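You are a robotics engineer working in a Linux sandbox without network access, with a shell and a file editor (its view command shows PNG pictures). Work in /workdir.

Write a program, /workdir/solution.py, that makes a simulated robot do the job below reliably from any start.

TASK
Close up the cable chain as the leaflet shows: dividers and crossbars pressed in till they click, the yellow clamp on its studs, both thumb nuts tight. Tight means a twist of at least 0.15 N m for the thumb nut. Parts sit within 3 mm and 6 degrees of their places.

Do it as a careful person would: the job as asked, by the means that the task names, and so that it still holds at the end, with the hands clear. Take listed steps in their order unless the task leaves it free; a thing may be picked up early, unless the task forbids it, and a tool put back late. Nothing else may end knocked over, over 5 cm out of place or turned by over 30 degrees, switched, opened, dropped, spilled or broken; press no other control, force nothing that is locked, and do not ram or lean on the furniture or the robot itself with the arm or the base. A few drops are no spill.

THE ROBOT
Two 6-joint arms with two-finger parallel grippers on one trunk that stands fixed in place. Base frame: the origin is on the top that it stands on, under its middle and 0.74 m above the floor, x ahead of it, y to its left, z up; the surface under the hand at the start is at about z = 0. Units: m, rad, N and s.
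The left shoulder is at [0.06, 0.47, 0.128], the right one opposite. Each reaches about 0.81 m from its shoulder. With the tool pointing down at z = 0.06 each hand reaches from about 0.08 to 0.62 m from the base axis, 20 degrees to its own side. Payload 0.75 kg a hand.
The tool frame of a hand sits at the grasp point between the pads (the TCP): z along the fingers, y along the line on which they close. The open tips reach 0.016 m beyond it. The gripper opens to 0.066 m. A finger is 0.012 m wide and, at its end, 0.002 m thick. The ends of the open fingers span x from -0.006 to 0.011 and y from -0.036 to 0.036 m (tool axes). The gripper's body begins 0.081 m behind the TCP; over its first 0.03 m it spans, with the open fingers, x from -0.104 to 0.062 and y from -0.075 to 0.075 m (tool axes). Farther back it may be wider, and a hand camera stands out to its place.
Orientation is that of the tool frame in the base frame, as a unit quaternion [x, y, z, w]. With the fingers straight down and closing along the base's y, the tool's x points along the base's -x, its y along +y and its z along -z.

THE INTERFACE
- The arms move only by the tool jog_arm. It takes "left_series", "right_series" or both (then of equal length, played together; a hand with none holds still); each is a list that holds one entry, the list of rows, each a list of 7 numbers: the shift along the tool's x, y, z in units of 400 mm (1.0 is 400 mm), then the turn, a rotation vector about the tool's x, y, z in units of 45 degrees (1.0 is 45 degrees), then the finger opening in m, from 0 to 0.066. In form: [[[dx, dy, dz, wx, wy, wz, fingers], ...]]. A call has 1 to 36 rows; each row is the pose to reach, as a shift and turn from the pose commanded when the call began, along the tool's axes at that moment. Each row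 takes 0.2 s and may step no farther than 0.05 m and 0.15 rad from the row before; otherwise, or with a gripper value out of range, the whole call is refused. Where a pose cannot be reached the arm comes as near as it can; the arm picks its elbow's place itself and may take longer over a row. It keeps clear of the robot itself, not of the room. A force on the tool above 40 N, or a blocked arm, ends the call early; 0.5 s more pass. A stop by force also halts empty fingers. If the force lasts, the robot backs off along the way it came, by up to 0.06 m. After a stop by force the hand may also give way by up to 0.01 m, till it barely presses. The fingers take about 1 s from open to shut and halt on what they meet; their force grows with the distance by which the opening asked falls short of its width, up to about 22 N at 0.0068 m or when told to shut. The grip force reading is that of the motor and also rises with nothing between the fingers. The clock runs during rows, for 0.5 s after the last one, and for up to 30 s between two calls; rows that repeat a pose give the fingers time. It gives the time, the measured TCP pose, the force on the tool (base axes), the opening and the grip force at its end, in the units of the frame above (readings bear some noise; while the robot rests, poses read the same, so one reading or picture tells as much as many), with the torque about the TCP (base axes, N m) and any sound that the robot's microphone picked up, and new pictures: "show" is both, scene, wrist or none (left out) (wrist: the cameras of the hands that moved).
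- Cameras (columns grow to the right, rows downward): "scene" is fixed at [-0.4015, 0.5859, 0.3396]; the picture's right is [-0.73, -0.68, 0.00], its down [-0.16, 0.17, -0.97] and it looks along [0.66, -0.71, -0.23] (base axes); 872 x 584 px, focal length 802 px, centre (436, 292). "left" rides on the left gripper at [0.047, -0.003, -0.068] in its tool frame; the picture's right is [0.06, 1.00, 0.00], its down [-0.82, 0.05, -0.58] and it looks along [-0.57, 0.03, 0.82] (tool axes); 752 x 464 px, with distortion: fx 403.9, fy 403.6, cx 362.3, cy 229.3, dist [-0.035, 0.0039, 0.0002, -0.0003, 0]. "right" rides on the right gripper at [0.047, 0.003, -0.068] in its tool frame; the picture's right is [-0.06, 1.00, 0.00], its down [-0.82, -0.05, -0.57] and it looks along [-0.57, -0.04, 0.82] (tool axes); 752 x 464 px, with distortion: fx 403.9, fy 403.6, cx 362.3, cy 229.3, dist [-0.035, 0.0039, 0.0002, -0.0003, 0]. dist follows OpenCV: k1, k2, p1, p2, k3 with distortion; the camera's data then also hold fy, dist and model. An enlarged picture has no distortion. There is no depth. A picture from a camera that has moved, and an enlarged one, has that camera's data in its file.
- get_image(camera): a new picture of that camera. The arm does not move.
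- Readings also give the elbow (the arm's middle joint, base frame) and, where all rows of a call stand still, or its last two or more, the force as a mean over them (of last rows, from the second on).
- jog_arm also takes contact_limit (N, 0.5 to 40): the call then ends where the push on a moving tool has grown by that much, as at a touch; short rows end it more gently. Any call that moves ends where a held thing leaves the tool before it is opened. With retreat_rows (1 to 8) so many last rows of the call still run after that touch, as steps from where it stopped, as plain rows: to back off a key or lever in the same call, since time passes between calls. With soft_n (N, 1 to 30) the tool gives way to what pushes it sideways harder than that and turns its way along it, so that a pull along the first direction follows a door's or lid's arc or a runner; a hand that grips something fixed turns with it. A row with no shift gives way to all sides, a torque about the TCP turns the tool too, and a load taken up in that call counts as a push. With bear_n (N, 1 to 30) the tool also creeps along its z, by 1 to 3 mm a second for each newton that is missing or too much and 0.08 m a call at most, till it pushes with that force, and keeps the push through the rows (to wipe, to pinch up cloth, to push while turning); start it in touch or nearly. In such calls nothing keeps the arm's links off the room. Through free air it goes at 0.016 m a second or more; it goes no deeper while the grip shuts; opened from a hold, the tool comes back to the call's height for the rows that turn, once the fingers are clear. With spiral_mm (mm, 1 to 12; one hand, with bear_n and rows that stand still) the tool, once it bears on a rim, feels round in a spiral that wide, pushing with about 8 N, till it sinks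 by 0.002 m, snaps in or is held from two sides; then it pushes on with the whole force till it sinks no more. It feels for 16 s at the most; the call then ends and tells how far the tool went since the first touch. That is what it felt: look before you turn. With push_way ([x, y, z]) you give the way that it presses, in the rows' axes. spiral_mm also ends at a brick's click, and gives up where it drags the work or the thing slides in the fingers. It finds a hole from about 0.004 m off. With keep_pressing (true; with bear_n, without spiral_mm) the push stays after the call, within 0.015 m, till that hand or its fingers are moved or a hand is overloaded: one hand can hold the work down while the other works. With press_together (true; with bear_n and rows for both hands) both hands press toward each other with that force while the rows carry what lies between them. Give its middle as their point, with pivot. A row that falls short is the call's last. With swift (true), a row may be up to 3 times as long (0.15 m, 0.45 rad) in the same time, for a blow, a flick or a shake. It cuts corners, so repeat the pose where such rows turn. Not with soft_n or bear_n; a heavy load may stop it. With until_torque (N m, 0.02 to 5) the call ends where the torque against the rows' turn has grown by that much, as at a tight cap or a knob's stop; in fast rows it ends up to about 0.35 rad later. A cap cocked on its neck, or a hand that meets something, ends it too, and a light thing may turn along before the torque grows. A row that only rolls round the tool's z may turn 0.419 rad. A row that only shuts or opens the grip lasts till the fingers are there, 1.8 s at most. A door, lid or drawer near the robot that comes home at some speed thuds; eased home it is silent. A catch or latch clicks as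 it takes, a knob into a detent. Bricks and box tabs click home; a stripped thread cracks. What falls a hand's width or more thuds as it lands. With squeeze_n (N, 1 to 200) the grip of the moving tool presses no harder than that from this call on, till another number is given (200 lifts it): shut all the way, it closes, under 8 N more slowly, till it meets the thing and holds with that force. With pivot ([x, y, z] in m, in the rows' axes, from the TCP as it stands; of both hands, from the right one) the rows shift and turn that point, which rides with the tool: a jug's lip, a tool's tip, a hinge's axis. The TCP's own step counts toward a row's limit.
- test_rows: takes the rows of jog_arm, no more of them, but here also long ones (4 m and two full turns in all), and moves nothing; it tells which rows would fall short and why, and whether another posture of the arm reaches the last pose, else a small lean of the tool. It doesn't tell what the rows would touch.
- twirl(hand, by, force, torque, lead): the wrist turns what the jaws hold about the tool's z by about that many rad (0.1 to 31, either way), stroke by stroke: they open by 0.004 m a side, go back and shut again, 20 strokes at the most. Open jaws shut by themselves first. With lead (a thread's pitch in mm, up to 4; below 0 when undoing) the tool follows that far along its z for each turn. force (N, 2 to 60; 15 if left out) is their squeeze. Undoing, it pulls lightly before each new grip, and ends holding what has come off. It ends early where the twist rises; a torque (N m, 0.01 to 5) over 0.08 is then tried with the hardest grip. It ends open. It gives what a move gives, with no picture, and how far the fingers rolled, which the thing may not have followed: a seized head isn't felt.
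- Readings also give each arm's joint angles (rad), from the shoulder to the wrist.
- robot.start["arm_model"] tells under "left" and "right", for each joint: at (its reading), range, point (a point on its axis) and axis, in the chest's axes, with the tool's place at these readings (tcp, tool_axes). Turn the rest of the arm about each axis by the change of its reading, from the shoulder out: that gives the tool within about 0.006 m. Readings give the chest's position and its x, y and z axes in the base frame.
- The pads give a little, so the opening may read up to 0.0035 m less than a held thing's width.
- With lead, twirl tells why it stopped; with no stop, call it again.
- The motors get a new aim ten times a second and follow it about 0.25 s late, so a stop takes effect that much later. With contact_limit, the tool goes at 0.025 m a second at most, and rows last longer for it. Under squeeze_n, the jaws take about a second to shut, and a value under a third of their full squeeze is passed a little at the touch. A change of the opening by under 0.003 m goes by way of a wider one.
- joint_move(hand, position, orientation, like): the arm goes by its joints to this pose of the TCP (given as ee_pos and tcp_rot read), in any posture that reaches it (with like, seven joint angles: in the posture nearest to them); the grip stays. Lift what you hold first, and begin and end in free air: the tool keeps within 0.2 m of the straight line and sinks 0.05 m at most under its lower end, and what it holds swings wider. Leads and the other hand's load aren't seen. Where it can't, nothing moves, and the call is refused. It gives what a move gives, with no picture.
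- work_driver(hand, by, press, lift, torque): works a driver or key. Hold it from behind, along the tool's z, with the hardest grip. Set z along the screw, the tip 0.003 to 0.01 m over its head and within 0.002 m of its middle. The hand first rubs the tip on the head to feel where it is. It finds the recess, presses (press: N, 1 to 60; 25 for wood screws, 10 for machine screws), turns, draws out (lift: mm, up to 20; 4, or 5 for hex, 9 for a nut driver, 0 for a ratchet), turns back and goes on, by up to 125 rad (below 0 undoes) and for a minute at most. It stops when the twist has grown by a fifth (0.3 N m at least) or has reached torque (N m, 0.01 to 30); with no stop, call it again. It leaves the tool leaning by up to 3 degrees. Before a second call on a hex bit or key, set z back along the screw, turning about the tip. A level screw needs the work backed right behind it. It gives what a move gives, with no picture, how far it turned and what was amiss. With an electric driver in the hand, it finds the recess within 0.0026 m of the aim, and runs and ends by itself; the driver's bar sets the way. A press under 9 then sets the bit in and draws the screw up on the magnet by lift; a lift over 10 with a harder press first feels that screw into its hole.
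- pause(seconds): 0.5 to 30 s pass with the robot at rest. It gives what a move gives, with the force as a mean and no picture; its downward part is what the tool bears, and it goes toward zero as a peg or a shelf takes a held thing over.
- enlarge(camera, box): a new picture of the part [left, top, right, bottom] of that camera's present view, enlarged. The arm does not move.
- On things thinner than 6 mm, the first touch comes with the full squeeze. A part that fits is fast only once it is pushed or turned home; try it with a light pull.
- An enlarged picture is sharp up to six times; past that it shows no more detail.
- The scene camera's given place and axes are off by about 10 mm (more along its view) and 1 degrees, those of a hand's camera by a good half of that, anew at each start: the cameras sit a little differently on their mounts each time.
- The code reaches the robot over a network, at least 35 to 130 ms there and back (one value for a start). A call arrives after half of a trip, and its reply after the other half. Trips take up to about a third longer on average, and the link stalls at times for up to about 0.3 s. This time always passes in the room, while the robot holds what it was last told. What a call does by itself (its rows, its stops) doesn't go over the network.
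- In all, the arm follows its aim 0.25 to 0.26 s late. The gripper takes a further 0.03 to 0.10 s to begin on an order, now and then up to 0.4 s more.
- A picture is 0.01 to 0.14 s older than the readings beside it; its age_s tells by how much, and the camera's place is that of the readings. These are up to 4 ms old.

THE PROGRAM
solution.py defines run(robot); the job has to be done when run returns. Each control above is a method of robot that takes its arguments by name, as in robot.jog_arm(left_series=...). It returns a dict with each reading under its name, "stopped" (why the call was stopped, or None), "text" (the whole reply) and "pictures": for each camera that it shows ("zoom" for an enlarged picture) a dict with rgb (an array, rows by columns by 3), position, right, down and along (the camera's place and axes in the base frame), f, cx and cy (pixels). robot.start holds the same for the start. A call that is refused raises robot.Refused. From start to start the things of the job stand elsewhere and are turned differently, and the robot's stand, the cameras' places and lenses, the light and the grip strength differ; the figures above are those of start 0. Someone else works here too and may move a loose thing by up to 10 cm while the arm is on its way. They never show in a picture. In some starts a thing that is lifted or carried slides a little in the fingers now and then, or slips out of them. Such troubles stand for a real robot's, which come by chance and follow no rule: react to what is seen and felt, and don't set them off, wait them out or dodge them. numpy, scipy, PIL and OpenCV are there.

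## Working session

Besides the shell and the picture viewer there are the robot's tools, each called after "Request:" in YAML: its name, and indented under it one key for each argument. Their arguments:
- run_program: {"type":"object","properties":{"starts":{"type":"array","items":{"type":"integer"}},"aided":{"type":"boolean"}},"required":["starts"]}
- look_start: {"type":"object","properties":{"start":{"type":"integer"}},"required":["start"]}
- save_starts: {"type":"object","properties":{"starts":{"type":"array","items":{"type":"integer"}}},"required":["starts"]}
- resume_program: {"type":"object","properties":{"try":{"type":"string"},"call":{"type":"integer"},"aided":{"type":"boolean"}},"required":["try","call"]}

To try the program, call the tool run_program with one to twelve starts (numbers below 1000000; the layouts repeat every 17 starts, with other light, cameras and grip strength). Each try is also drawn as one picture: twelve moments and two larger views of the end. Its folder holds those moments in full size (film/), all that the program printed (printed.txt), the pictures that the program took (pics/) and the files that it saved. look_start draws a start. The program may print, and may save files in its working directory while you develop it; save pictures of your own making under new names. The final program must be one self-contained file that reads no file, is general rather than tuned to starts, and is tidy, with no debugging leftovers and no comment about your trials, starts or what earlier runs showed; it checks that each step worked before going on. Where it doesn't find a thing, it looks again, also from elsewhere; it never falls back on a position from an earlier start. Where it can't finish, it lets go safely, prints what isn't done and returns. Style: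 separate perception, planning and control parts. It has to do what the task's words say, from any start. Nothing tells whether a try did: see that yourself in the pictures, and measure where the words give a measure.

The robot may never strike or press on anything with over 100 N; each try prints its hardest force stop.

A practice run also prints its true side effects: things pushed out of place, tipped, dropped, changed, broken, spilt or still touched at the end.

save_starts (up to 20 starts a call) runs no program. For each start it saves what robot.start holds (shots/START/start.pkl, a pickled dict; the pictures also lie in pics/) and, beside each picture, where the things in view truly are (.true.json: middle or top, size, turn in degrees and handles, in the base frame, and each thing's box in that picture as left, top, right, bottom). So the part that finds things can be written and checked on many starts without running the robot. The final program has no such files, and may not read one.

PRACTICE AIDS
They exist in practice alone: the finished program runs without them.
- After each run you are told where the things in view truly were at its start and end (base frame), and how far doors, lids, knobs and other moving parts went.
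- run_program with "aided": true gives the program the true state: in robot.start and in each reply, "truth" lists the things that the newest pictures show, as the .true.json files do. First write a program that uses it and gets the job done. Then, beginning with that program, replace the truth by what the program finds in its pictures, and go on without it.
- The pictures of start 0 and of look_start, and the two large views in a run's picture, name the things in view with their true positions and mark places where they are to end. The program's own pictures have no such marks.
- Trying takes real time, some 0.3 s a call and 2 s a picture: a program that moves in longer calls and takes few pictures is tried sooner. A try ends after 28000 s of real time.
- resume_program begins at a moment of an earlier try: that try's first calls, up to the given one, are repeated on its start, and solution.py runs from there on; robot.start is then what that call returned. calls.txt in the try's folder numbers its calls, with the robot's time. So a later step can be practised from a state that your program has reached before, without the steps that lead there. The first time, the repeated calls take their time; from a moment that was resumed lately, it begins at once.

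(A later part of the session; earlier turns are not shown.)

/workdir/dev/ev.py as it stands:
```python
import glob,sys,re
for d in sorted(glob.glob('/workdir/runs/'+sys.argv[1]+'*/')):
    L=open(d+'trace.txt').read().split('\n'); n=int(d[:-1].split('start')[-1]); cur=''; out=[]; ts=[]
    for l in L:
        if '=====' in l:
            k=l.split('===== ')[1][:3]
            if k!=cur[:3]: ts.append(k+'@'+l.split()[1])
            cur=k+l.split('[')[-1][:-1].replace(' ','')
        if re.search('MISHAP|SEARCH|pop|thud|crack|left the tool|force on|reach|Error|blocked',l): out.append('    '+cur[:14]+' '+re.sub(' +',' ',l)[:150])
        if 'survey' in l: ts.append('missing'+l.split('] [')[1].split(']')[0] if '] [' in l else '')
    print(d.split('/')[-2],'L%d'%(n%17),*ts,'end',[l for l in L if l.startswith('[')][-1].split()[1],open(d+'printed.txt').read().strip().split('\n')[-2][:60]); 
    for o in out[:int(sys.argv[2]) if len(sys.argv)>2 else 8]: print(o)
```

Request:
run_program:
  starts: [186,178,179,173]

```text
start 186: the program ran to its end; ended at 859 s after 616 calls; force stops 0; side effects: none; picture: runs/037_start186/film.png
truly, at the start (base frame, m): hose clamp middle [0.446, -0.299, 0.009], turned -160.0 degrees; hose divider middle [0.155, 0.185, 0.026], turned 0.0 degrees; hose divider middle [0.155, 0.141, 0.026], turned 0.0 degrees; hose divider middle [0.155, 0.097, 0.026], turned 0.0 degrees; hose divider middle [0.155, 0.053, 0.026], turned 0.0 degrees; hose divider middle [0.155, 0.009, 0.026], turned 0.0 degrees; hose divider middle [0.155, -0.035, 0.026], turned 0.0 degrees; crossbar middle [0.072, 0.318, 0.004], turned 24.0 degrees; crossbar middle [0.198, 0.408, 0.012], turned 0.0 degrees; crossbar middle [0.242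, 0.403, 0.012], turned 1.0 degrees; crossbar middle [0.302, 0.408, 0.012], turned -1.0 degrees; crossbar middle [0.423, 0.367, 0.004], turned -13.0 degrees; thumb nut middle [0.37, -0.235, 0.008], turned 99.0 degrees; thumb nut middle [0.394, -0.027, 0.008], turned -125.0 degrees; cable chain leaflet middle [0.55, 0.009, 0.133], turned -89.0 degrees
truly, at the end (base frame, m): hose clamp middle [0.305, -0.14, 0.025], turned -90.0 degrees; hose divider middle [0.322, 0.165, 0.023], turned -90.0 degrees; hose divider middle [0.288, 0.165, 0.023], turned 90.0 degrees; hose divider middle [0.288, -0.075, 0.023], turned -90.0 degrees; hose divider middle [0.322, 0.045, 0.023], turned -89.0 degrees; hose divider middle [0.288, 0.045, 0.023], turned 90.0 degrees; crossbar middle [0.305, 0.105, 0.05], turned 90.0 degrees; crossbar middle [0.305, 0.165, 0.05], turned -90.0 degrees; crossbar middle [0.305, 0.045, 0.05], turned -90.0 degrees; crossbar middle [0.305, -0.015, 0.05], turned -90.0 degrees; crossbar middle [0.305, -0.075, 0.05], turned 90.0 degrees; thumb nut middle [0.247, -0.14, 0.042], turned -21.0 degrees; thumb nut middle [0.363, -0.14, 0.042], turned 130.0 degrees
left arm stopped: stopped in row 1 (left hand): the held thing left the tool; the commanded pose is now the measured one
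the crossbar does not go in
a thumb nut is not where it was
The cable chain is closed up.
calls 616 pics 100 cpu 54

start 178: the program ran to its end; ended at 845 s after 589 calls; force stops 0; side effects: none; picture: runs/037_start178/film.png
truly, at the start (base frame, m): hose clamp middle [0.12, -0.181, 0.009], turned 62.0 degrees; hose divider middle [0.255, 0.235, 0.026], turned 0.0 degrees; hose divider middle [0.255, 0.191, 0.026], turned 0.0 degrees; hose divider middle [0.255, 0.147, 0.026], turned 0.0 degrees; hose divider middle [0.255, 0.103, 0.026], turned 0.0 degrees; hose divider middle [0.255, 0.059, 0.026], turned 0.0 degrees; hose divider middle [0.255, 0.015, 0.026], turned 0.0 degrees; crossbar middle [0.152, 0.319, 0.004], turned 23.0 degrees; crossbar middle [0.229, 0.392, 0.009], turned -10.0 degrees; crossbar middle [0.349, 0.454, 0.012], turned 2.0 degrees; crossbar middle [0.518, 0.357, 0.004], turned 0.0 degrees; crossbar middle [0.498, 0.493, 0.004], turned 22.0 degrees; thumb nut middle [0.487, 0.09, 0.008], turned -88.0 degrees; thumb nut middle [0.419, -0.237, 0.008], turned -150.0 degrees; cable chain leaflet middle [0.644, 0.1, 0.133], turned -90.0 degrees
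truly, at the end (base frame, m): hose clamp middle [0.405, -0.09, 0.025], turned -90.0 degrees; hose divider middle [0.422, 0.215, 0.023], turned -90.0 degrees; hose divider middle [0.388, 0.215, 0.023], turned -90.0 degrees; hose divider middle [0.388, -0.025, 0.023], turned 90.0 degrees; hose divider middle [0.422, 0.095, 0.023], turned 90.0 degrees; hose divider middle [0.388, 0.095, 0.023], turned -90.0 degrees; hose divider middle [0.422, -0.025, 0.023], turned -90.0 degrees; crossbar middle [0.405, 0.155, 0.05], turned 90.0 degrees; crossbar middle [0.405, 0.095, 0.05], turned -90.0 degrees; crossbar middle [0.405, -0.025, 0.05], turned -90.0 degrees; crossbar middle [0.405, 0.035, 0.05], turned 90.0 degrees; crossbar middle [0.405, 0.215, 0.05], turned -90.0 degrees; thumb nut middle [0.463, -0.09, 0.042], turned 154.0 degrees; thumb nut middle [0.347, -0.09, 0.042], turned 96.0 degrees
the fingers do not get around the thumb nut
the nut is not between the fingers
the nut is not between the fingers
the nut is not between the fingers
Not fitted: 1 thumb nut(s).
calls 589 pics 87 cpu 60

start 179: the program ran to its end; ended at 824 s after 584 calls; force stops 0; side effects: none; picture: runs/037_start179/film.png
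truly, at the start (base frame, m): hose clamp middle [0.23, -0.188, 0.009], turned -16.0 degrees; hose divider middle [0.255, 0.185, 0.026], turned 0.0 degrees; hose divider middle [0.255, 0.141, 0.026], turned 0.0 degrees; hose divider middle [0.255, 0.097, 0.026], turned 0.0 degrees; hose divider middle [0.255, 0.053, 0.026], turned 0.0 degrees; hose divider middle [0.255, 0.009, 0.026], turned 0.0 degrees; hose divider middle [0.255, -0.035, 0.026], turned 0.0 degrees; crossbar middle [0.15, 0.305, 0.004], turned 15.0 degrees; crossbar middle [0.237, 0.343, 0.01], turned -4.0 degrees; crossbar middle [0.35, 0.402, 0.012], turned 1.0 degrees; crossbar middle [0.39, 0.402, 0.012], turned 1.0 degrees; crossbar middle [0.513, 0.359, 0.004], turned -13.0 degrees; thumb nut middle [0.397, -0.23, 0.008], turned -55.0 degrees; thumb nut middle [0.403, -0.348, 0.008], turned 15.0 degrees; cable chain leaflet middle [0.605, -0.028, 0.133], turned -84.0 degrees
truly, at the end (base frame, m): hose clamp middle [0.405, -0.14, 0.025], turned 89.0 degrees; hose divider middle [0.422, 0.165, 0.023], turned -90.0 degrees; hose divider middle [0.388, 0.165, 0.023], turned -90.0 degrees; hose divider middle [0.388, -0.075, 0.023], turned 90.0 degrees; hose divider middle [0.422, 0.045, 0.023], turned 90.0 degrees; hose divider middle [0.388, 0.045, 0.023], turned -90.0 degrees; hose divider middle [0.422, -0.075, 0.023], turned 90.0 degrees; crossbar middle [0.405, 0.165, 0.05], turned 90.0 degrees; crossbar middle [0.405, -0.075, 0.05], turned -90.0 degrees; crossbar middle [0.405, 0.105, 0.05], turned 90.0 degrees; crossbar middle [0.405, 0.045, 0.05], turned 90.0 degrees; crossbar middle [0.405, -0.015, 0.05], turned 90.0 degrees; thumb nut middle [0.347, -0.14, 0.042], turned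 -175.0 degrees; thumb nut middle [0.463, -0.14, 0.042], turned -74.0 degrees; cable chain leaflet middle [0.605, -0.028, 0.133], turned -84.0 degrees
the fingers do not get around the thumb nut
the nut is not between the fingers
right arm finds no way
right arm finds no way
right arm finds no way
right arm finds no way
right arm finds no way
right arm finds no way
Not fitted: 1 thumb nut(s).
calls 584 pics 83 cpu 52

start 173: the program ran to its end; ended at 943 s after 667 calls; force stops 0; side effects: none; picture: runs/037_start173/film.png
truly, at the start (base frame, m): hose clamp middle [0.388, -0.376, 0.009], turned -56.0 degrees; hose divider middle [0.255, 0.135, 0.026], turned 0.0 degrees; hose divider middle [0.255, 0.091, 0.026], turned 0.0 degrees; hose divider middle [0.255, 0.047, 0.026], turned 0.0 degrees; hose divider middle [0.255, 0.003, 0.026], turned 0.0 degrees; hose divider middle [0.255, -0.041, 0.026], turned 0.0 degrees; hose divider middle [0.255, -0.085, 0.026], turned 0.0 degrees; crossbar middle [0.175, 0.319, 0.004], turned -36.0 degrees; crossbar middle [0.298, 0.358, 0.012], turned 0.0 degrees; crossbar middle [0.34, 0.355, 0.012], turned 2.0 degrees; crossbar middle [0.402, 0.358, 0.012], turned -1.0 degrees; crossbar middle [0.541, 0.312, 0.004], turned 9.0 degrees; thumb nut middle [0.136, 0.046, 0.008], turned -122.0 degrees; thumb nut middle [0.162, -0.077, 0.008], turned 117.0 degrees; cable chain leaflet middle [0.607, -0.024, 0.133], turned -92.0 degrees
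truly, at the end (base frame, m): hose clamp middle [0.405, -0.19, 0.025], turned 90.0 degrees; hose divider middle [0.422, 0.115, 0.023], turned -90.0 degrees; hose divider middle [0.388, 0.115, 0.023], turned -90.0 degrees; hose divider middle [0.388, -0.125, 0.023], turned 90.0 degrees; hose divider middle [0.422, -0.005, 0.023], turned 90.0 degrees; hose divider middle [0.388, -0.005, 0.023], turned -90.0 degrees; hose divider middle [0.422, -0.125, 0.023], turned -90.0 degrees; crossbar middle [0.405, 0.115, 0.05], turned -90.0 degrees; crossbar middle [0.405, -0.125, 0.05], turned 90.0 degrees; crossbar middle [0.405, -0.065, 0.05], turned -90.0 degrees; crossbar middle [0.405, 0.055, 0.05], turned -90.0 degrees; crossbar middle [0.405, -0.005, 0.05], turned 90.0 degrees; thumb nut middle [0.463, -0.19, 0.042], turned -144.0 degrees; thumb nut middle [0.347, -0.19, 0.042], turned -11.0 degrees; cable chain leaflet middle [0.607, -0.024, 0.133], turned -92.0 degrees
right arm stopped: stopped in row 4 (right hand): the held thing left the tool; the commanded pose is now the measured one
the thumb nut does not go in
the fingers do not get around the thumb nut
the nut is not between the fingers
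right arm finds no way
right arm finds no way
right arm finds no way
right arm finds no way
Not fitted: 1 thumb nut(s).
calls 667 pics 100 cpu 63
```

```bash
cd /workdir/dev; python3 ev.py 037 10
```

```text
037_start173 L3 missing0, 0, 0, 0 div@63s cro@252s cla@500s thu@530s end 943s Not fitted: 1 thumb nut(s).
    div17.-150.23. [133 209s p33] ! heard: pop
    thu-58.-215.42 [453 666s p81] ! stopped in row 4 (right hand): the held thing left the tool; the commanded pose is now the None
    thu-58.-215.42 [453 666s p81] MISHAP right arm stopped: stopped in row 4 (right hand): the held thing left the tool; the commanded pose is now the measured one
    thu58.-215.42. [524 740s p92] MISHAP the thumb nut does not go in
    thu58.-215.42. [538 758s p95] MISHAP the fingers do not get around the thumb nut
    thu58.-215.42. [663 938s p100] MISHAP the nut is not between the fingers
    thu58.-215.42. [665 940s p100] MISHAP right arm finds no way
    thu58.-215.42. [665 940s p100] MISHAP right arm finds no way
    thu58.-215.42. [667 943s p100] MISHAP right arm finds no way
    thu58.-215.42. [667 943s p100] MISHAP right arm finds no way
037_start178 L8 missing0, 0, 0, 0 div@62s cro@245s cla@427s thu@458s end 845s Not fitted: 1 thumb nut(s).
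    thu58.-215.42. [437 642s p79] MISHAP the fingers do not get around the thumb nut
    thu58.-215.42. [524 775s p85] MISHAP the nut is not between the fingers
    thu58.-215.42. [557 808s p86] MISHAP the nut is not between the fingers
    thu58.-215.42. [585 836s p87] MISHAP the nut is not between the fingers
037_start179 L9 missing0, 0, 0, 0 div@63s cro@278s cla@462s thu@490s end 824s Not fitted: 1 thumb nut(s).
    div17.90.23. [48 92s p16] ! heard: pop
    div-17.90.23. [80 131s p21] ! heard: pop
    thu58.-215.42. [424 617s p78] MISHAP the fingers do not get around the thumb nut
    thu58.-215.42. [578 818s p83] MISHAP the nut is not between the fingers
    thu58.-215.42. [580 819s p83] MISHAP right arm finds no way
    thu58.-215.42. [580 819s p83] MISHAP right arm finds no way
    thu58.-215.42. [582 822s p83] MISHAP right arm finds no way
    thu58.-215.42. [582 822s p83] MISHAP right arm finds no way
    thu58.-215.42. [584 824s p83] MISHAP right arm finds no way
    thu58.-215.42. [584 824s p83] MISHAP right arm finds no way
037_start186 L16 missing0, 0, 0, 0 div@64s cro@273s cla@556s thu@583s end 859s The cable chain is closed up.
    div-17.-30.23. [116 191s p29] ! heard: pop
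    div17.-150.23. [155 237s p35] ! heard: pop
    cro0.-90.50. [216 316s p46] ! stopped in row 1 (left hand): the held thing left the tool; the commanded pose is now the None
    cro0.-90.50. [216 316s p46] MISHAP left arm stopped: stopped in row 1 (left hand): the held thing left the tool; the commanded pose is now the measured one
    cro0.-90.50. [219 320s p46] SEARCH crossbar [ -2.9 307.5 33.1]
    cro0.30.50. [358 476s p69] MISHAP the crossbar does not go in
    thu-58.-215.42 [454 587s p87] MISHAP a thumb nut is not where it was
    thu-58.-215.42 [457 591s p87] SEARCH thumb nut [ 64.1 -310.4 7.1]
```

```bash
cd /workdir/dev; wc -l src/*.py; ls; ls /workdir; ls /workdir/tries 2>/dev/null | tail -20
```

```text
   78 src/a_head.py
   98 src/b_solid.py
   90 src/c_models.py
  263 src/d_vision.py
  359 src/e_arm.py
  190 src/f_find.py
  213 src/g_bench.py
  270 src/h_plan.py
  228 src/i_skill.py
  243 src/j_job.py
 2032 total
_e.py
ba.py
ba0.pkl
ba1.pkl
base.py
bp.py
build.py
cov.py
e1.py
e10.py
e11.py
e2.py
e3.py
e4.py
e5.py
e6.py
e7.py
e8.py
e9.py
ed.py
ev.py
fing.py
geo.py
kin0.py
lags.py
lay.py
lg.py
lib.py
m1.py
montage.py
plot.py
rp.py
s1.py
spy.py
src
src_035
src_old
sv.py
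t1.py
t10.py
t11.py
t12.py
t13.py
t14.py
t15.py
t16.py
t17.py
t18.py
t19.py
t2.py
t20.py
t21.py
t22.py
t23.py
t24.py
t25.py
t26.py
t27.py
t3.py
t30.py
t31.py
t32.py
t33.py
t34.py
t35.py
t36.py
t37.py
t4.py
t5.py
t6.py
t7.py
t8.py
t9.py
tc.sh
x1.py
dev
pics
runs
shots
solution.py
start0
```

```bash
cd /workdir/dev; cat src/a_head.py src/b_solid.py src/c_models.py
```

```text
"""Close up a cable chain: dividers, crossbars, hose clamp and thumb nuts.

The arms are soft and read their own pose only roughly, so every precise move is steered by the
hand cameras: solid models of the parts are fitted to the edges in a picture, and the hand is
moved by the difference between where a part is and where it belongs.
"""
import functools
import itertools

import cv2
import numpy as np
from scipy.spatial.transform import Rotation

MM = 0.001


class Mishap(Exception):
    """A step did not go as planned."""


# ======================================================================================
# Geometry: poses are 4 x 4 matrices
# ======================================================================================

def pose(position=(0, 0, 0), rotvec=(0, 0, 0)):
    t = np.eye(4)
    t[:3, :3] = Rotation.from_rotvec(rotvec).as_matrix()
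    t[:3, 3] = position
    return t


def shift(x=0.0, y=0.0, z=0.0):
    return pose((x, y, z))


def turn(x=0.0, y=0.0, z=0.0):
    """A turn by a rotation vector in degrees."""
    return pose(rotvec=np.radians([x, y, z]))


def inverse(t):
    back = np.eye(4)
    back[:3, :3] = t[:3, :3].T
    back[:3, 3] = -t[:3, :3].T @ t[:3, 3]
    return back


def carry(t, points):
    return np.asarray(points) @ t[:3, :3].T + t[:3, 3]


def rotvec_of(t):
    return Rotation.from_matrix(t[:3, :3]).as_rotvec()


def twist_of(t):
    return np.r_[t[:3, 3], rotvec_of(t)]


def apart(a, b):
    """Distance and angle in degrees between two poses."""
    between = inverse(a) @ b
    return np.linalg.norm(between[:3, 3]), np.degrees(np.linalg.norm(rotvec_of(between)))


def heading(t):
    """Direction in degrees of a pose's x axis, seen from above."""
    return np.degrees(np.arctan2(t[1, 0], t[0, 0]))


def wrap(angle, period=360.0):
    return (angle + period / 2) % period - period / 2


def unit(v):
    return v / np.maximum(np.linalg.norm(v, axis=-1, keepdims=True), 1e-12)


# ======================================================================================
# Solid models
# ======================================================================================

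# Typical colours of the materials; every picture gets its own gain and colour cast on top.
COLOURS = {
    'table': (115, 135, 115), 'shade': (56, 64, 55), 'plate': (66, 66, 62), 'grey': (171, 175, 167),
    'floor': (111, 111, 105), 'hole': (30, 32, 29), 'red': (140, 42, 39),
    'green': (66, 150, 98), 'blue': (56, 94, 152), 'brass': (192, 158, 57),
    'yellow': (194, 181, 57), 'steel': (135, 133, 121), 'stud': (118, 118, 107),
    'pin': (96, 96, 87), 'rack': (202, 197, 173), 'orange': (174, 105, 48),
    'finger': (30, 30, 26), 'nut': (70, 70, 66), 'bore': (77, 63, 15),
    'unknown': (100, 100, 100),
}
MATERIAL = {name: index for index, name in enumerate(COLOURS)}


class Solid:
    """A convex body between two matching rings of corners, given in mm."""

    def __init__(self, material, ring_a, ring_b, smooth=False):
        self.material = MATERIAL[material]
        self.corners = np.vstack([ring_a, ring_b]) * MM
        count = len(ring_a)
        ring = np.arange(count)
        after = (ring + 1) % count
        faces = [[i, j, j + count, i + count] for i, j in zip(ring, after)] + [ring, ring + count]
        middle = self.corners.mean(0)
        self.normals, self.offsets = np.zeros((count + 2, 3)), np.zeros(count + 2)
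        for k, face in enumerate(faces):
            points = self.corners[face]
            centre = points.mean(0)
            normal = unit(np.cross(points - centre, np.roll(points, -1, 0) - centre).sum(0))
            self.normals[k] = normal * np.sign(normal @ (centre - middle))
            self.offsets[k] = self.normals[k] @ centre
        self.ends = self.corners[np.vstack([np.c_[ring, after], np.c_[ring, after] + count,
                                            np.c_[after, after + count]])]
        self.sides = np.vstack([np.c_[ring, np.full(count, count)],
                                np.c_[ring, np.full(count, count + 1)], np.c_[ring, after]])
        self.sharp = np.r_[np.ones(2 * count, bool), np.full(count, not smooth)]

    def surface(self, spacing):
        """Points spread over the sides and the two ends."""
        def between(a, b):
            return np.linspace(a, b, 2 + int(np.linalg.norm(a - b, axis=-1).max() / spacing))

        first, last = np.split(self.corners, 2)
        rings = [*between(first, last), *(ring for end in (first, last)
                                          for ring in between(end, end.mean(0))[1:-1])]
        return np.vstack([between(a, b)[:-1] for ring in rings
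                          for a, b in zip(ring, np.roll(ring, 1, 0))])


def prism(material, outline, axis, low, high, smooth=False):
    outline = np.asarray(outline, float)
    return Solid(material, np.insert(outline, axis, low, 1), np.insert(outline, axis, high, 1),
                 smooth)


def box(material, x, y, z):
    return prism(material, [(x[0], y[0]), (x[1], y[0]), (x[1], y[1]), (x[0], y[1])], 2, *z)


def rod(material, centre, radius, axis, low, high, corners=20):
    angles = np.arange(corners) * 2 * np.pi / corners
    outline = centre + radius * np.c_[np.cos(angles), np.sin(angles)]
    return prism(material, outline, axis, low, high, smooth=True)


def around(centre, size):
    return centre - size / 2, centre + size / 2


class Model:
    """A rigid thing made of solids."""

    def __init__(self, solids):
        self.solids = solids
        self.ends = np.vstack([s.ends for s in solids])
        self.sharp = np.concatenate([s.sharp for s in solids])
        self.owner = np.concatenate([np.full(len(s.ends), k) for k, s in enumerate(solids)])
        self.side_normals = np.vstack([s.normals[s.sides] for s in solids])
        self.corners = np.vstack([s.corners for s in solids])
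        self.first_corner = np.cumsum([0] + [len(s.corners) for s in solids[:-1]])
        self.normals = np.vstack([s.normals for s in solids])
        self.offsets = np.concatenate([s.offsets for s in solids])
        self.first_face = np.cumsum([0] + [len(s.offsets) for s in solids[:-1]])
        self.low, self.high = self.corners.min(0), self.corners.max(0)

    def distance(self, points, enough):
        """How near the points come to the model, up to `enough`; negative if one is inside."""
        near = points[np.all((points > self.low - enough) & (points < self.high + enough), 1)]
        if not len(near):
            return enough
        beyond = self.normals @ near.T - self.offsets[:, None]
        return min(enough, np.maximum.reduceat(beyond, self.first_face).min())


# The station is the chain with its hoses and end plate, and the rack in front of it. Its frame
# lies on the table under the middle of the chain, x across the chain and y along it. Sizes: mm.
PITCH = 60
OPEN_LINKS = (-150, -90, -30, 30, 90)
CLOSED_LINK = 150
SLOTS = [(x, y) for y in (90, -30, -150) for x in (17, -17)]
RACK_X = -150
RACK_TOP = 11
RACK_PLACES = (110, 66, 22, -22, -66, -110)
STUDS = [(-58, -215), (58, -215)]
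STUD_TOP = 48
WALL_TOP = 54


def link_solids(y):
    solids = [box('floor', (-50, 50), around(y, 30), (2, 8))]
    for s in (-1, 1):
        side = [(-19.5, 0), (19.5, 0), (29.8, 14.4), (29.8, 39.6), (25.2, 46), (-25.2, 46),
                (-29.8, 39.6), (-29.8, 14.4)]
        solids.append(prism('plate', np.add(side, (y, 0)), 0, s * 50, s * 57))
        for t in (-1, 1):
            tooth = np.array([(7.5, 46), (25.2, 46), (19.5, 54), (8.5, 54), (7.5, 53)]) * (t, 1)
            solids.append(prism('plate', tooth + (y, 0), 0, s * 50, s * 57))
        solids.append(rod('plate', (y - PITCH / 2, 25), 21, 0, s * 57, s * 58.8))
        solids.append(rod('pin', (y - PITCH / 2, 25), 6, 0, s * 58.8, s * 60, 12))
    return solids


def station_model():
    solids = [solid for y in (CLOSED_LINK, *OPEN_LINKS) for solid in link_solids(y)]
    solids += [box('hole', around(x, 5.1), around(y, 15), (7, 8.01)) for x, y in SLOTS]
    solids += [box('stud', around(RACK_X, 15), around(y, 5.1), (RACK_TOP - 1, RACK_TOP + 0.01))
               for y in RACK_PLACES]
    for colour, x in (('blue', -34), ('green', 0), ('red', 34)):
        solids.append(rod(colour, (x, 16), 8, 1, -250, 200))
        for y, s in ((200, 1), (-250, -1)):
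            solids.append(rod('brass', (x, 16), 8.8, 1, y, y + s * 12))
            solids.append(rod('brass', (x, 16), 6.3, 1, y + s * 12, y + s * 24))
    for s, stud in zip((-1, 1), STUDS):
        solids += [rod('stud', stud, 3, 2, 15.6, 47.6, 12),
                   box('steel', (s * 57, s * 74.5), around(CLOSED_LINK, 29), (0, 4.4)),
                   box('steel', (s * 50.3, s * 56.5), (-200, -181), (3, 39.7)),
                   box('grey', (s * 49, s * 57), around(CLOSED_LINK, 14.2), (46, 53.6))]
    return Model(solids + [
        box('grey', (-49, 49), around(CLOSED_LINK, 21.8), (46.4, 53.6)),
        box('yellow', (-72, 72), around(-215, 24), (3, 15.6)),
        box('steel', (-75, 75), (-262, -181), (0, 3)),
        box('rack', around(RACK_X, 34), (-125, 125), (3, RACK_TOP)),
        box('rack', around(RACK_X, 34), (-139, 139), (0, 3)),
        box('shade', (-50, 50), (-181, 165), (-1, 0.05))])


def fingers_model(gap):
    """Both fingers in the hand's frame at an opening in m."""
    half, solids = gap / 2 / MM, []
    for s in (-1, 1):
        tip = [(-2.55, 0, 16), (7.55, 0, 16), (7.55, 1.5, 16), (-2.55, 1.5, 16)]
        root = [(-22.9, 5.66, -40), (18.3, 5.66, -40), (18.3, 27.1, -40), (-22.9, 27.1, -40)]
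        solids.append(Solid('finger', *(np.add(ring, (0, half, 0)) * (1, s, 1)
                                        for ring in (tip, root))))
        solids.append(box('unknown', (-30, 22), (s * (half + 5), s * (half + 60)), (-47, -37)))
    return Model(solids)


STATION = station_model()
FINGERTIP = np.array([2.5, 0, 16]) * MM

# Each loose part has its frame in its middle, with z up when it is fitted.
DIVIDER = Model([
    prism('orange', [(-13, -15), (13, -15), (13, 19), (10, 22), (-10, 22), (-13, 19)], 1, -2, 2),
    box('orange', (-7, 7), (-2, 2), (-22, -15))])
CROSSBAR = Model([box('grey', (-10.9, 10.9), (-49, 49), (-3.7, 3.7)),
                  box('grey', (-7.1, 7.1), (49, 57), (-3.8, 3.8)),
                  box('grey', (-7.1, 7.1), (-57, -49), (-3.8, 3.8))])
CLAMP = Model([box('yellow', (-12, 12), (-72, 72), (0, 9))]
              + [box('yellow', (-12, 12), y, (-9, 0))
                 for y in ((-72, -42.4), (-25.6, -8.4), (8.4, 25.6), (42.4, 72))]
              + [rod('bore', (0, y), 3.55, 2, 8, 9.01, 16) for y in (-58, 58)])
NUT = Model([rod('nut', (0, 0), 12.05, 2, -3, 8, 12), rod('brass', (0, 0), 9.1, 2, -8, -3, 12),
             rod('hole', (0, 0), 3.3, 2, 7, 8.01, 12)])


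# The leaflet is a folded card with its frame in the middle of its front foot.
LEAFLET = Model([prism('unknown', [(0, 0), (193, 0), (128, 265)], 1, -210, 210)])

# The fixed parts of the robot, in the base frame.
ROBOT = Model([rod('unknown', (0, 0), 47, 2, 0, 45, 12), rod('unknown', (0, 0), 36, 2, 0, 100, 12),
               prism('unknown', [(-20, 90), (20, 90), (-130, 500), (-170, 500)], 1, -20, 20)]
              + [rod('unknown', (60, y), radius, 2, 0, top, 12) for y in (-470, 470)
                 for radius, top in ((108, 15), (56, 170))])
```

```bash
cd /workdir/dev; cat src/d_vision.py
```

```text
# ======================================================================================
# Perception: cameras, ray casting and fitting models to pictures
# ======================================================================================

PALETTE = np.log(np.array(list(COLOURS.values()), float) + 12)
LUMINANCE = np.ones(3) / 3
SHADOWLESS = np.eye(3) - 0.5 * LUMINANCE    # halves what lightness adds to a colour's logarithm


class Picture:
    """One picture with its lens and the pose that its camera is said to have."""

    def __init__(self, data):
        self.rgb = np.asarray(data['rgb']).astype(np.float32)
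        self.height, self.width = self.rgb.shape[:2]
        self.focal = np.array([data['f'], data.get('fy', data['f'])], float)
        self.centre = np.array([data['cx'], data['cy']], float) - 0.5
        self.k1, self.k2, self.p1, self.p2, self.k3 = data.get('dist', np.zeros(5))
        axes = np.column_stack([data['right'], data['down'], data['along']])
        self.stated = pose(data['position'], Rotation.from_matrix(axes).as_rotvec())
        self.soft = cv2.GaussianBlur(self.rgb, (0, 0), 0.7)

    def _distort(self, xy):
        x, y = xy[..., 0], xy[..., 1]
        r2 = np.minimum(x * x + y * y, 2.5)
        radial = 1 + r2 * (self.k1 + r2 * (self.k2 + r2 * self.k3))
        return np.stack([x * radial + 2 * self.p1 * x * y + self.p2 * (r2 + 2 * x * x),
                         y * radial + 2 * self.p2 * x * y + self.p1 * (r2 + 2 * y * y)], -1)

    def project(self, points):
        xy = points[..., :2] / np.maximum(points[..., 2:], 0.005)
        return self._distort(xy) * self.focal + self.centre

    def rays(self, pixels):
        """Directions with unit depth through the given pixels."""
        seen = (np.asarray(pixels, float) - self.centre) / self.focal
        xy = seen.copy()
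        for _ in range(4):
            xy += seen - self._distort(xy)
        return np.concatenate([xy, np.ones_like(xy[..., :1])], -1)

    def holds(self, pixels, margin=0):
        return np.all((pixels >= margin)
                      & (pixels <= np.array([self.width, self.height]) - 1 - margin), -1)

    def colours(self, pixels, image=None):
        """Interpolated colours at an array (n, m, 2) of pixel positions."""
        return cv2.remap(self.soft if image is None else image, pixels.astype(np.float32), None,
                         cv2.INTER_LINEAR, borderMode=cv2.BORDER_REPLICATE)


class Hits:
    """What rays meet first among things, given as pairs of model and pose in the camera frame.

    `ground` is a pose in the camera frame whose x-y plane is the table top.
    """

    def __init__(self, rays, things, ground):
        up = ground[:3, 2]
        slope = rays @ up
        self.depth = np.where(slope < -1e-3, ground[:3, 3] @ up / np.minimum(slope, -1e-3), 9.0)
        self.material = np.full(len(rays), MATERIAL['table'])
        self.normal = np.tile(up, (len(rays), 1))
        self.thing = np.full(len(rays), -1)
        self.solid = np.full(len(rays), -1)
        for index, (model, placed) in enumerate(things):
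            self._cast(rays, index, model, placed)
        self.upward = self.normal @ up

    def _cast(self, rays, index, model, placed):
        eye = inverse(placed)[:3, 3]
        corners = carry(placed, model.corners)
        flat = corners[:, :2] / np.maximum(corners[:, 2:], 1e-4)
        lows = np.minimum.reduceat(flat, model.first_corner)
        highs = np.maximum.reduceat(flat, model.first_corner)
        farthest = np.maximum.reduceat(corners[:, 2], model.first_corner)
        x, y = rays[:, 0].copy(), rays[:, 1].copy()
        local = rays @ placed[:3, :3]
        for k, solid in enumerate(model.solids):
            if farthest[k] < 0.005:
                continue
            near = np.flatnonzero((x >= lows[k, 0]) & (x <= highs[k, 0])
                                  & (y >= lows[k, 1]) & (y <= highs[k, 1]))
            if not len(near):
                continue
            slope = local[near] @ solid.normals.T
            slope[np.abs(slope) < 1e-12] = 1e-12
            reach = (solid.offsets - solid.normals @ eye) / slope
            entries = np.where(slope < 0, reach, -np.inf)
            entry = entries.max(1)
            hit = ((entry < np.where(slope > 0, reach, np.inf).min(1)) & (entry > 0)
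                   & (entry < self.depth[near]))
            near = near[hit]
            self.depth[near] = entry[hit]
            self.material[near] = solid.material
            self.normal[near] = solid.normals[entries[hit].argmax(1)] @ placed[:3, :3].T
            self.thing[near], self.solid[near] = index, k

    def expected(self):
        """Logarithm of the colour to expect: faces are darker the less they face the ceiling."""
        return PALETTE[self.material] + 0.55 * (np.clip(self.upward, 0, 1)[:, None] - 1)


class Outline:
    """Points on the visible edges of one thing, with the colours to expect on their two sides."""

    def __init__(self, picture, things, ground, which=0, spacing=5.0, clear=2.0):
        model, placed = things[which]
        edge, along = self._spread(picture, model, placed, spacing)
        direction = model.ends[edge, 1] - model.ends[edge, 0]
        points = model.ends[edge, 0] + along[:, None] * direction
        seen = carry(placed, points)
        pixels = picture.project(seen)
        tangent = unit(picture.project(carry(placed, points + 1e-4 * unit(direction))) - pixels)
        normals = tangent[:, ::-1] * [1, -1]
        offsets = np.array([-clear, -0.3, 0.3, clear])
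        hits = Hits(picture.rays(pixels + offsets[:, None, None] * normals).reshape(-1, 3),
                    things, ground)
        material, depth = hits.material.reshape(4, -1), hits.depth.reshape(4, -1)
        colour = hits.expected().reshape(4, -1, 3)
        own = ((hits.thing.reshape(4, -1) == which)
               & (hits.solid.reshape(4, -1) == model.owner[edge]))
        keep = ((own[1] | own[2]) & (np.minimum(depth[1], depth[2]) > seen[:, 2] - 3 * MM)
                & (material[0] == material[1]) & (material[2] == material[3])
                & (np.abs(colour[0] - colour[1]).max(1) < 0.25)
                & (np.abs(colour[2] - colour[3]).max(1) < 0.25)
                & (np.linalg.norm(np.exp(colour[1]) - np.exp(colour[2]), axis=1) > 17)
                & np.all(material != MATERIAL['unknown'], 0))
        for side in (1, 2):
            keep &= own[side] | (material[side] != MATERIAL['finger'])
        self.edge, self.along = edge[keep], along[keep]
        self.points, self.normals = points[keep], normals[keep]
        self.colours = colour[1:3, keep]
        self.crease = (own[1] & own[2])[keep]

    @staticmethod
    def _spread(picture, model, placed, spacing):
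        """Edge numbers and fractions along them for points about `spacing` pixels apart."""
        eye = inverse(placed)[:3, 3]
        facing = np.einsum('esk,ek->es', model.side_normals, eye - model.ends[:, 0]) > 0
        edges = np.flatnonzero(np.where(model.sharp, facing.any(1), facing.sum(1) == 1))
        ends = carry(placed, model.ends[edges])
        length = np.linalg.norm(ends[:, 1] - ends[:, 0], axis=1)
        probes = np.maximum(3, length / (0.4 * MM)).astype(int)
        edge = np.repeat(np.arange(len(edges)), probes)
        first = np.cumsum(probes) - probes
        along = (np.arange(len(edge)) - first[edge] + 0.5) / probes[edge]
        points = ends[edge, 0] + along[:, None] * (ends[edge, 1] - ends[edge, 0])
        pixels = picture.project(points)
        steps = np.r_[0, np.linalg.norm(np.diff(pixels, axis=0), axis=1)]
        steps[first] = steps[first + 1]
        usable = (points[:, 2] > 0.02) & picture.holds(pixels, 4)
        marks = np.floor(np.cumsum(steps * usable) / spacing)
        chosen = np.r_[False, np.diff(marks) > 0]
        return edges[edge[chosen]], along[chosen]

    def match(self, picture, placed, reach):
        """Look up to `reach` pixels across each edge for the colour step that it should make.

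        Returns for each point the offsets of the likeliest steps, how well each one matches
        (0 to 1) and how crisp it is.
        """
        pixels = picture.project(carry(placed, self.points))
        offsets = np.arange(-reach - 3, reach + 3.1, 0.5)
        line = pixels[:, None] + offsets[None, :, None] * self.normals[:, None]
        aside = 1.2 * (self.normals[:, ::-1] * [1, -1])[:, None]
        profile = (picture.colours(line - aside) + picture.colours(line)
                   + picture.colours(line + aside)) / 3
        logs = np.log(profile + 12)
        before, after = logs[:, 2:-10], logs[:, 10:-2]
        cast = np.median(np.r_[logs[:, :len(offsets) // 2 - 3].mean(1) - self.colours[0],
                               logs[:, len(offsets) // 2 + 4:].mean(1) - self.colours[1]], axis=0)
        wanted = (self.colours[1] - self.colours[0]) @ SHADOWLESS
        step = np.einsum('ntk,nk->nt', (after - before) @ SHADOWLESS,
                         wanted / np.square(wanted).sum(1, keepdims=True))
        step[self.crease] = np.abs(step[self.crease])
        misfit = 0.0
        for seen, colour in ((before, self.colours[0]), (after, self.colours[1])):
            error = seen - (colour + cast)[:, None]
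            light = error @ LUMINANCE
            misfit += (light / 0.7) ** 2 + np.square((error - light[..., None]) / 0.45).sum(2)
        way = unit(profile[:, 10:-2] - profile[:, 2:-10])
        slope = np.einsum('ntk,ntk->nt', profile[:, 7:-5] - profile[:, 5:-7], way)
        a, b, c = slope[:, :-2], slope[:, 1:-1], slope[:, 2:]
        distinct = np.linalg.norm(after - before, axis=2) > 0.15
        score = (np.clip(step, 0, 1) * np.exp(-misfit / 2) * distinct)[:, 1:-1]
        score *= (b >= a) & (b > c) & (b > 2.0) & (score > 0.06) & picture.holds(line[:, 7:-7], 2)
        places = offsets[7:-7] + np.clip(0.25 * (a - c) / np.minimum(a - 2 * b + c, -1e-6), -1, 1)
        best = np.argsort(-score, axis=1)[:, :1 + reach // 3]
        return (np.take_along_axis(values, best, 1)
                for values in (places, score, np.clip(b / 12, 0.1, 1)))

    def rates(self, picture, placed):
        """How far each point moves across its edge (pixels) with each change of the pose."""
        seen = carry(placed, self.points)
        across = self.normals * picture.focal / seen[:, 2:]
        pull = np.c_[across, -(across * seen[:, :2]).sum(1) / seen[:, 2]] @ placed[:3, :3]
        return np.c_[pull, np.cross(self.points, pull)]

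    def shares(self):
        """Weights by which all directions of the outline count alike, and creases less."""
        spread = np.linalg.inv(self.normals.T @ self.normals + 10 * np.eye(2))
        rarity = np.einsum('nk,nk->n', self.normals @ spread, self.normals)
        rarity[self.crease] *= 0.3
        return rarity / rarity.sum()


class Fit:
    """The pose of a thing, and how well a picture bears it out.

    `support` is the share of its outline that was found, `count` the number of those points.
    """

    def __init__(self, placed, support=0.0, count=0, doubt=np.eye(6)):
        self.placed, self.support, self.count, self.doubt = placed, support, count, doubt


SCATTER = np.vstack([np.zeros(6), np.random.default_rng(0).standard_normal((47, 6))])


def settle(picture, outline, placed, guess, prior, reach):
    """Bring an outline onto the edges within `reach` pixels of it.

    Robust Gauss-Newton steps run from many scattered poses at once, and the best outcome wins.
    """
    places, score, crispness = outline.match(picture, placed, reach)
    weight = crispness * score / (score.max(1, keepdims=True) + 1e-9)
    rates = outline.rates(picture, placed)
    products = np.einsum('ni,nj->nij', rates, rates).reshape(-1, 36)
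    strayed = twist_of(inverse(guess) @ placed)
    spread = np.linalg.inv(products.mean(0).reshape(6, 6) / (0.3 * reach) ** 2 + prior)
    steps = SCATTER[:1 if reach <= 3 else None] @ np.linalg.cholesky(spread).T
    for scale in np.geomspace(max(0.3 * reach, 1.5), 0.9, 8):
        error = (steps @ rates.T)[..., None] - places
        trust = weight / np.square(scale + np.square(error) / scale)
        normal = (trust.sum(2) @ products).reshape(-1, 6, 6) + prior
        slope = (trust * error).sum(2) @ rates + (steps + strayed) @ prior
        steps -= np.linalg.solve(normal, slope[..., None])[..., 0]
    error = np.abs((steps @ rates.T)[..., None] - places)
    merit = (np.sqrt(score) * np.exp(-np.square(error) / 2)).max(2) @ outline.shares()
    surprise = ((steps + strayed) @ prior * (steps + strayed)).sum(1)
    best = np.argmax(merit - 0.05 * np.log1p(surprise / 4))
    agree = np.any((score > 0) & (error[best] < 1.0), 1)
    return Fit(placed @ pose(*np.split(steps[best], 2)), agree @ outline.shares(), agree.sum(),
               np.linalg.inv(normal[best]))


def fit_edges(picture, model, guess, slack, others=(), ground=None, reaches=(12, 6, 3),
              start=None, spacing=5.0):
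    """Fit a model's pose in the camera frame to the edges in a picture.

    `slack` tells how far (m and rad, in the model's axes) the pose may lie from `guess`, as six
    numbers or as a covariance. Without `ground` the table is the model's own x-y plane.
    """
    prior = np.linalg.inv(slack if np.ndim(slack) == 2 else np.diag(np.square(slack)))
    fit = Fit(guess if start is None else start)
    for reach in reaches:
        outline = Outline(picture, [(model, fit.placed), *others],
                          fit.placed if ground is None else ground, spacing=spacing)
        if len(outline.points) < 8:
            return Fit(guess)
        fit = settle(picture, outline, fit.placed, guess, prior, reach)
    return fit
```

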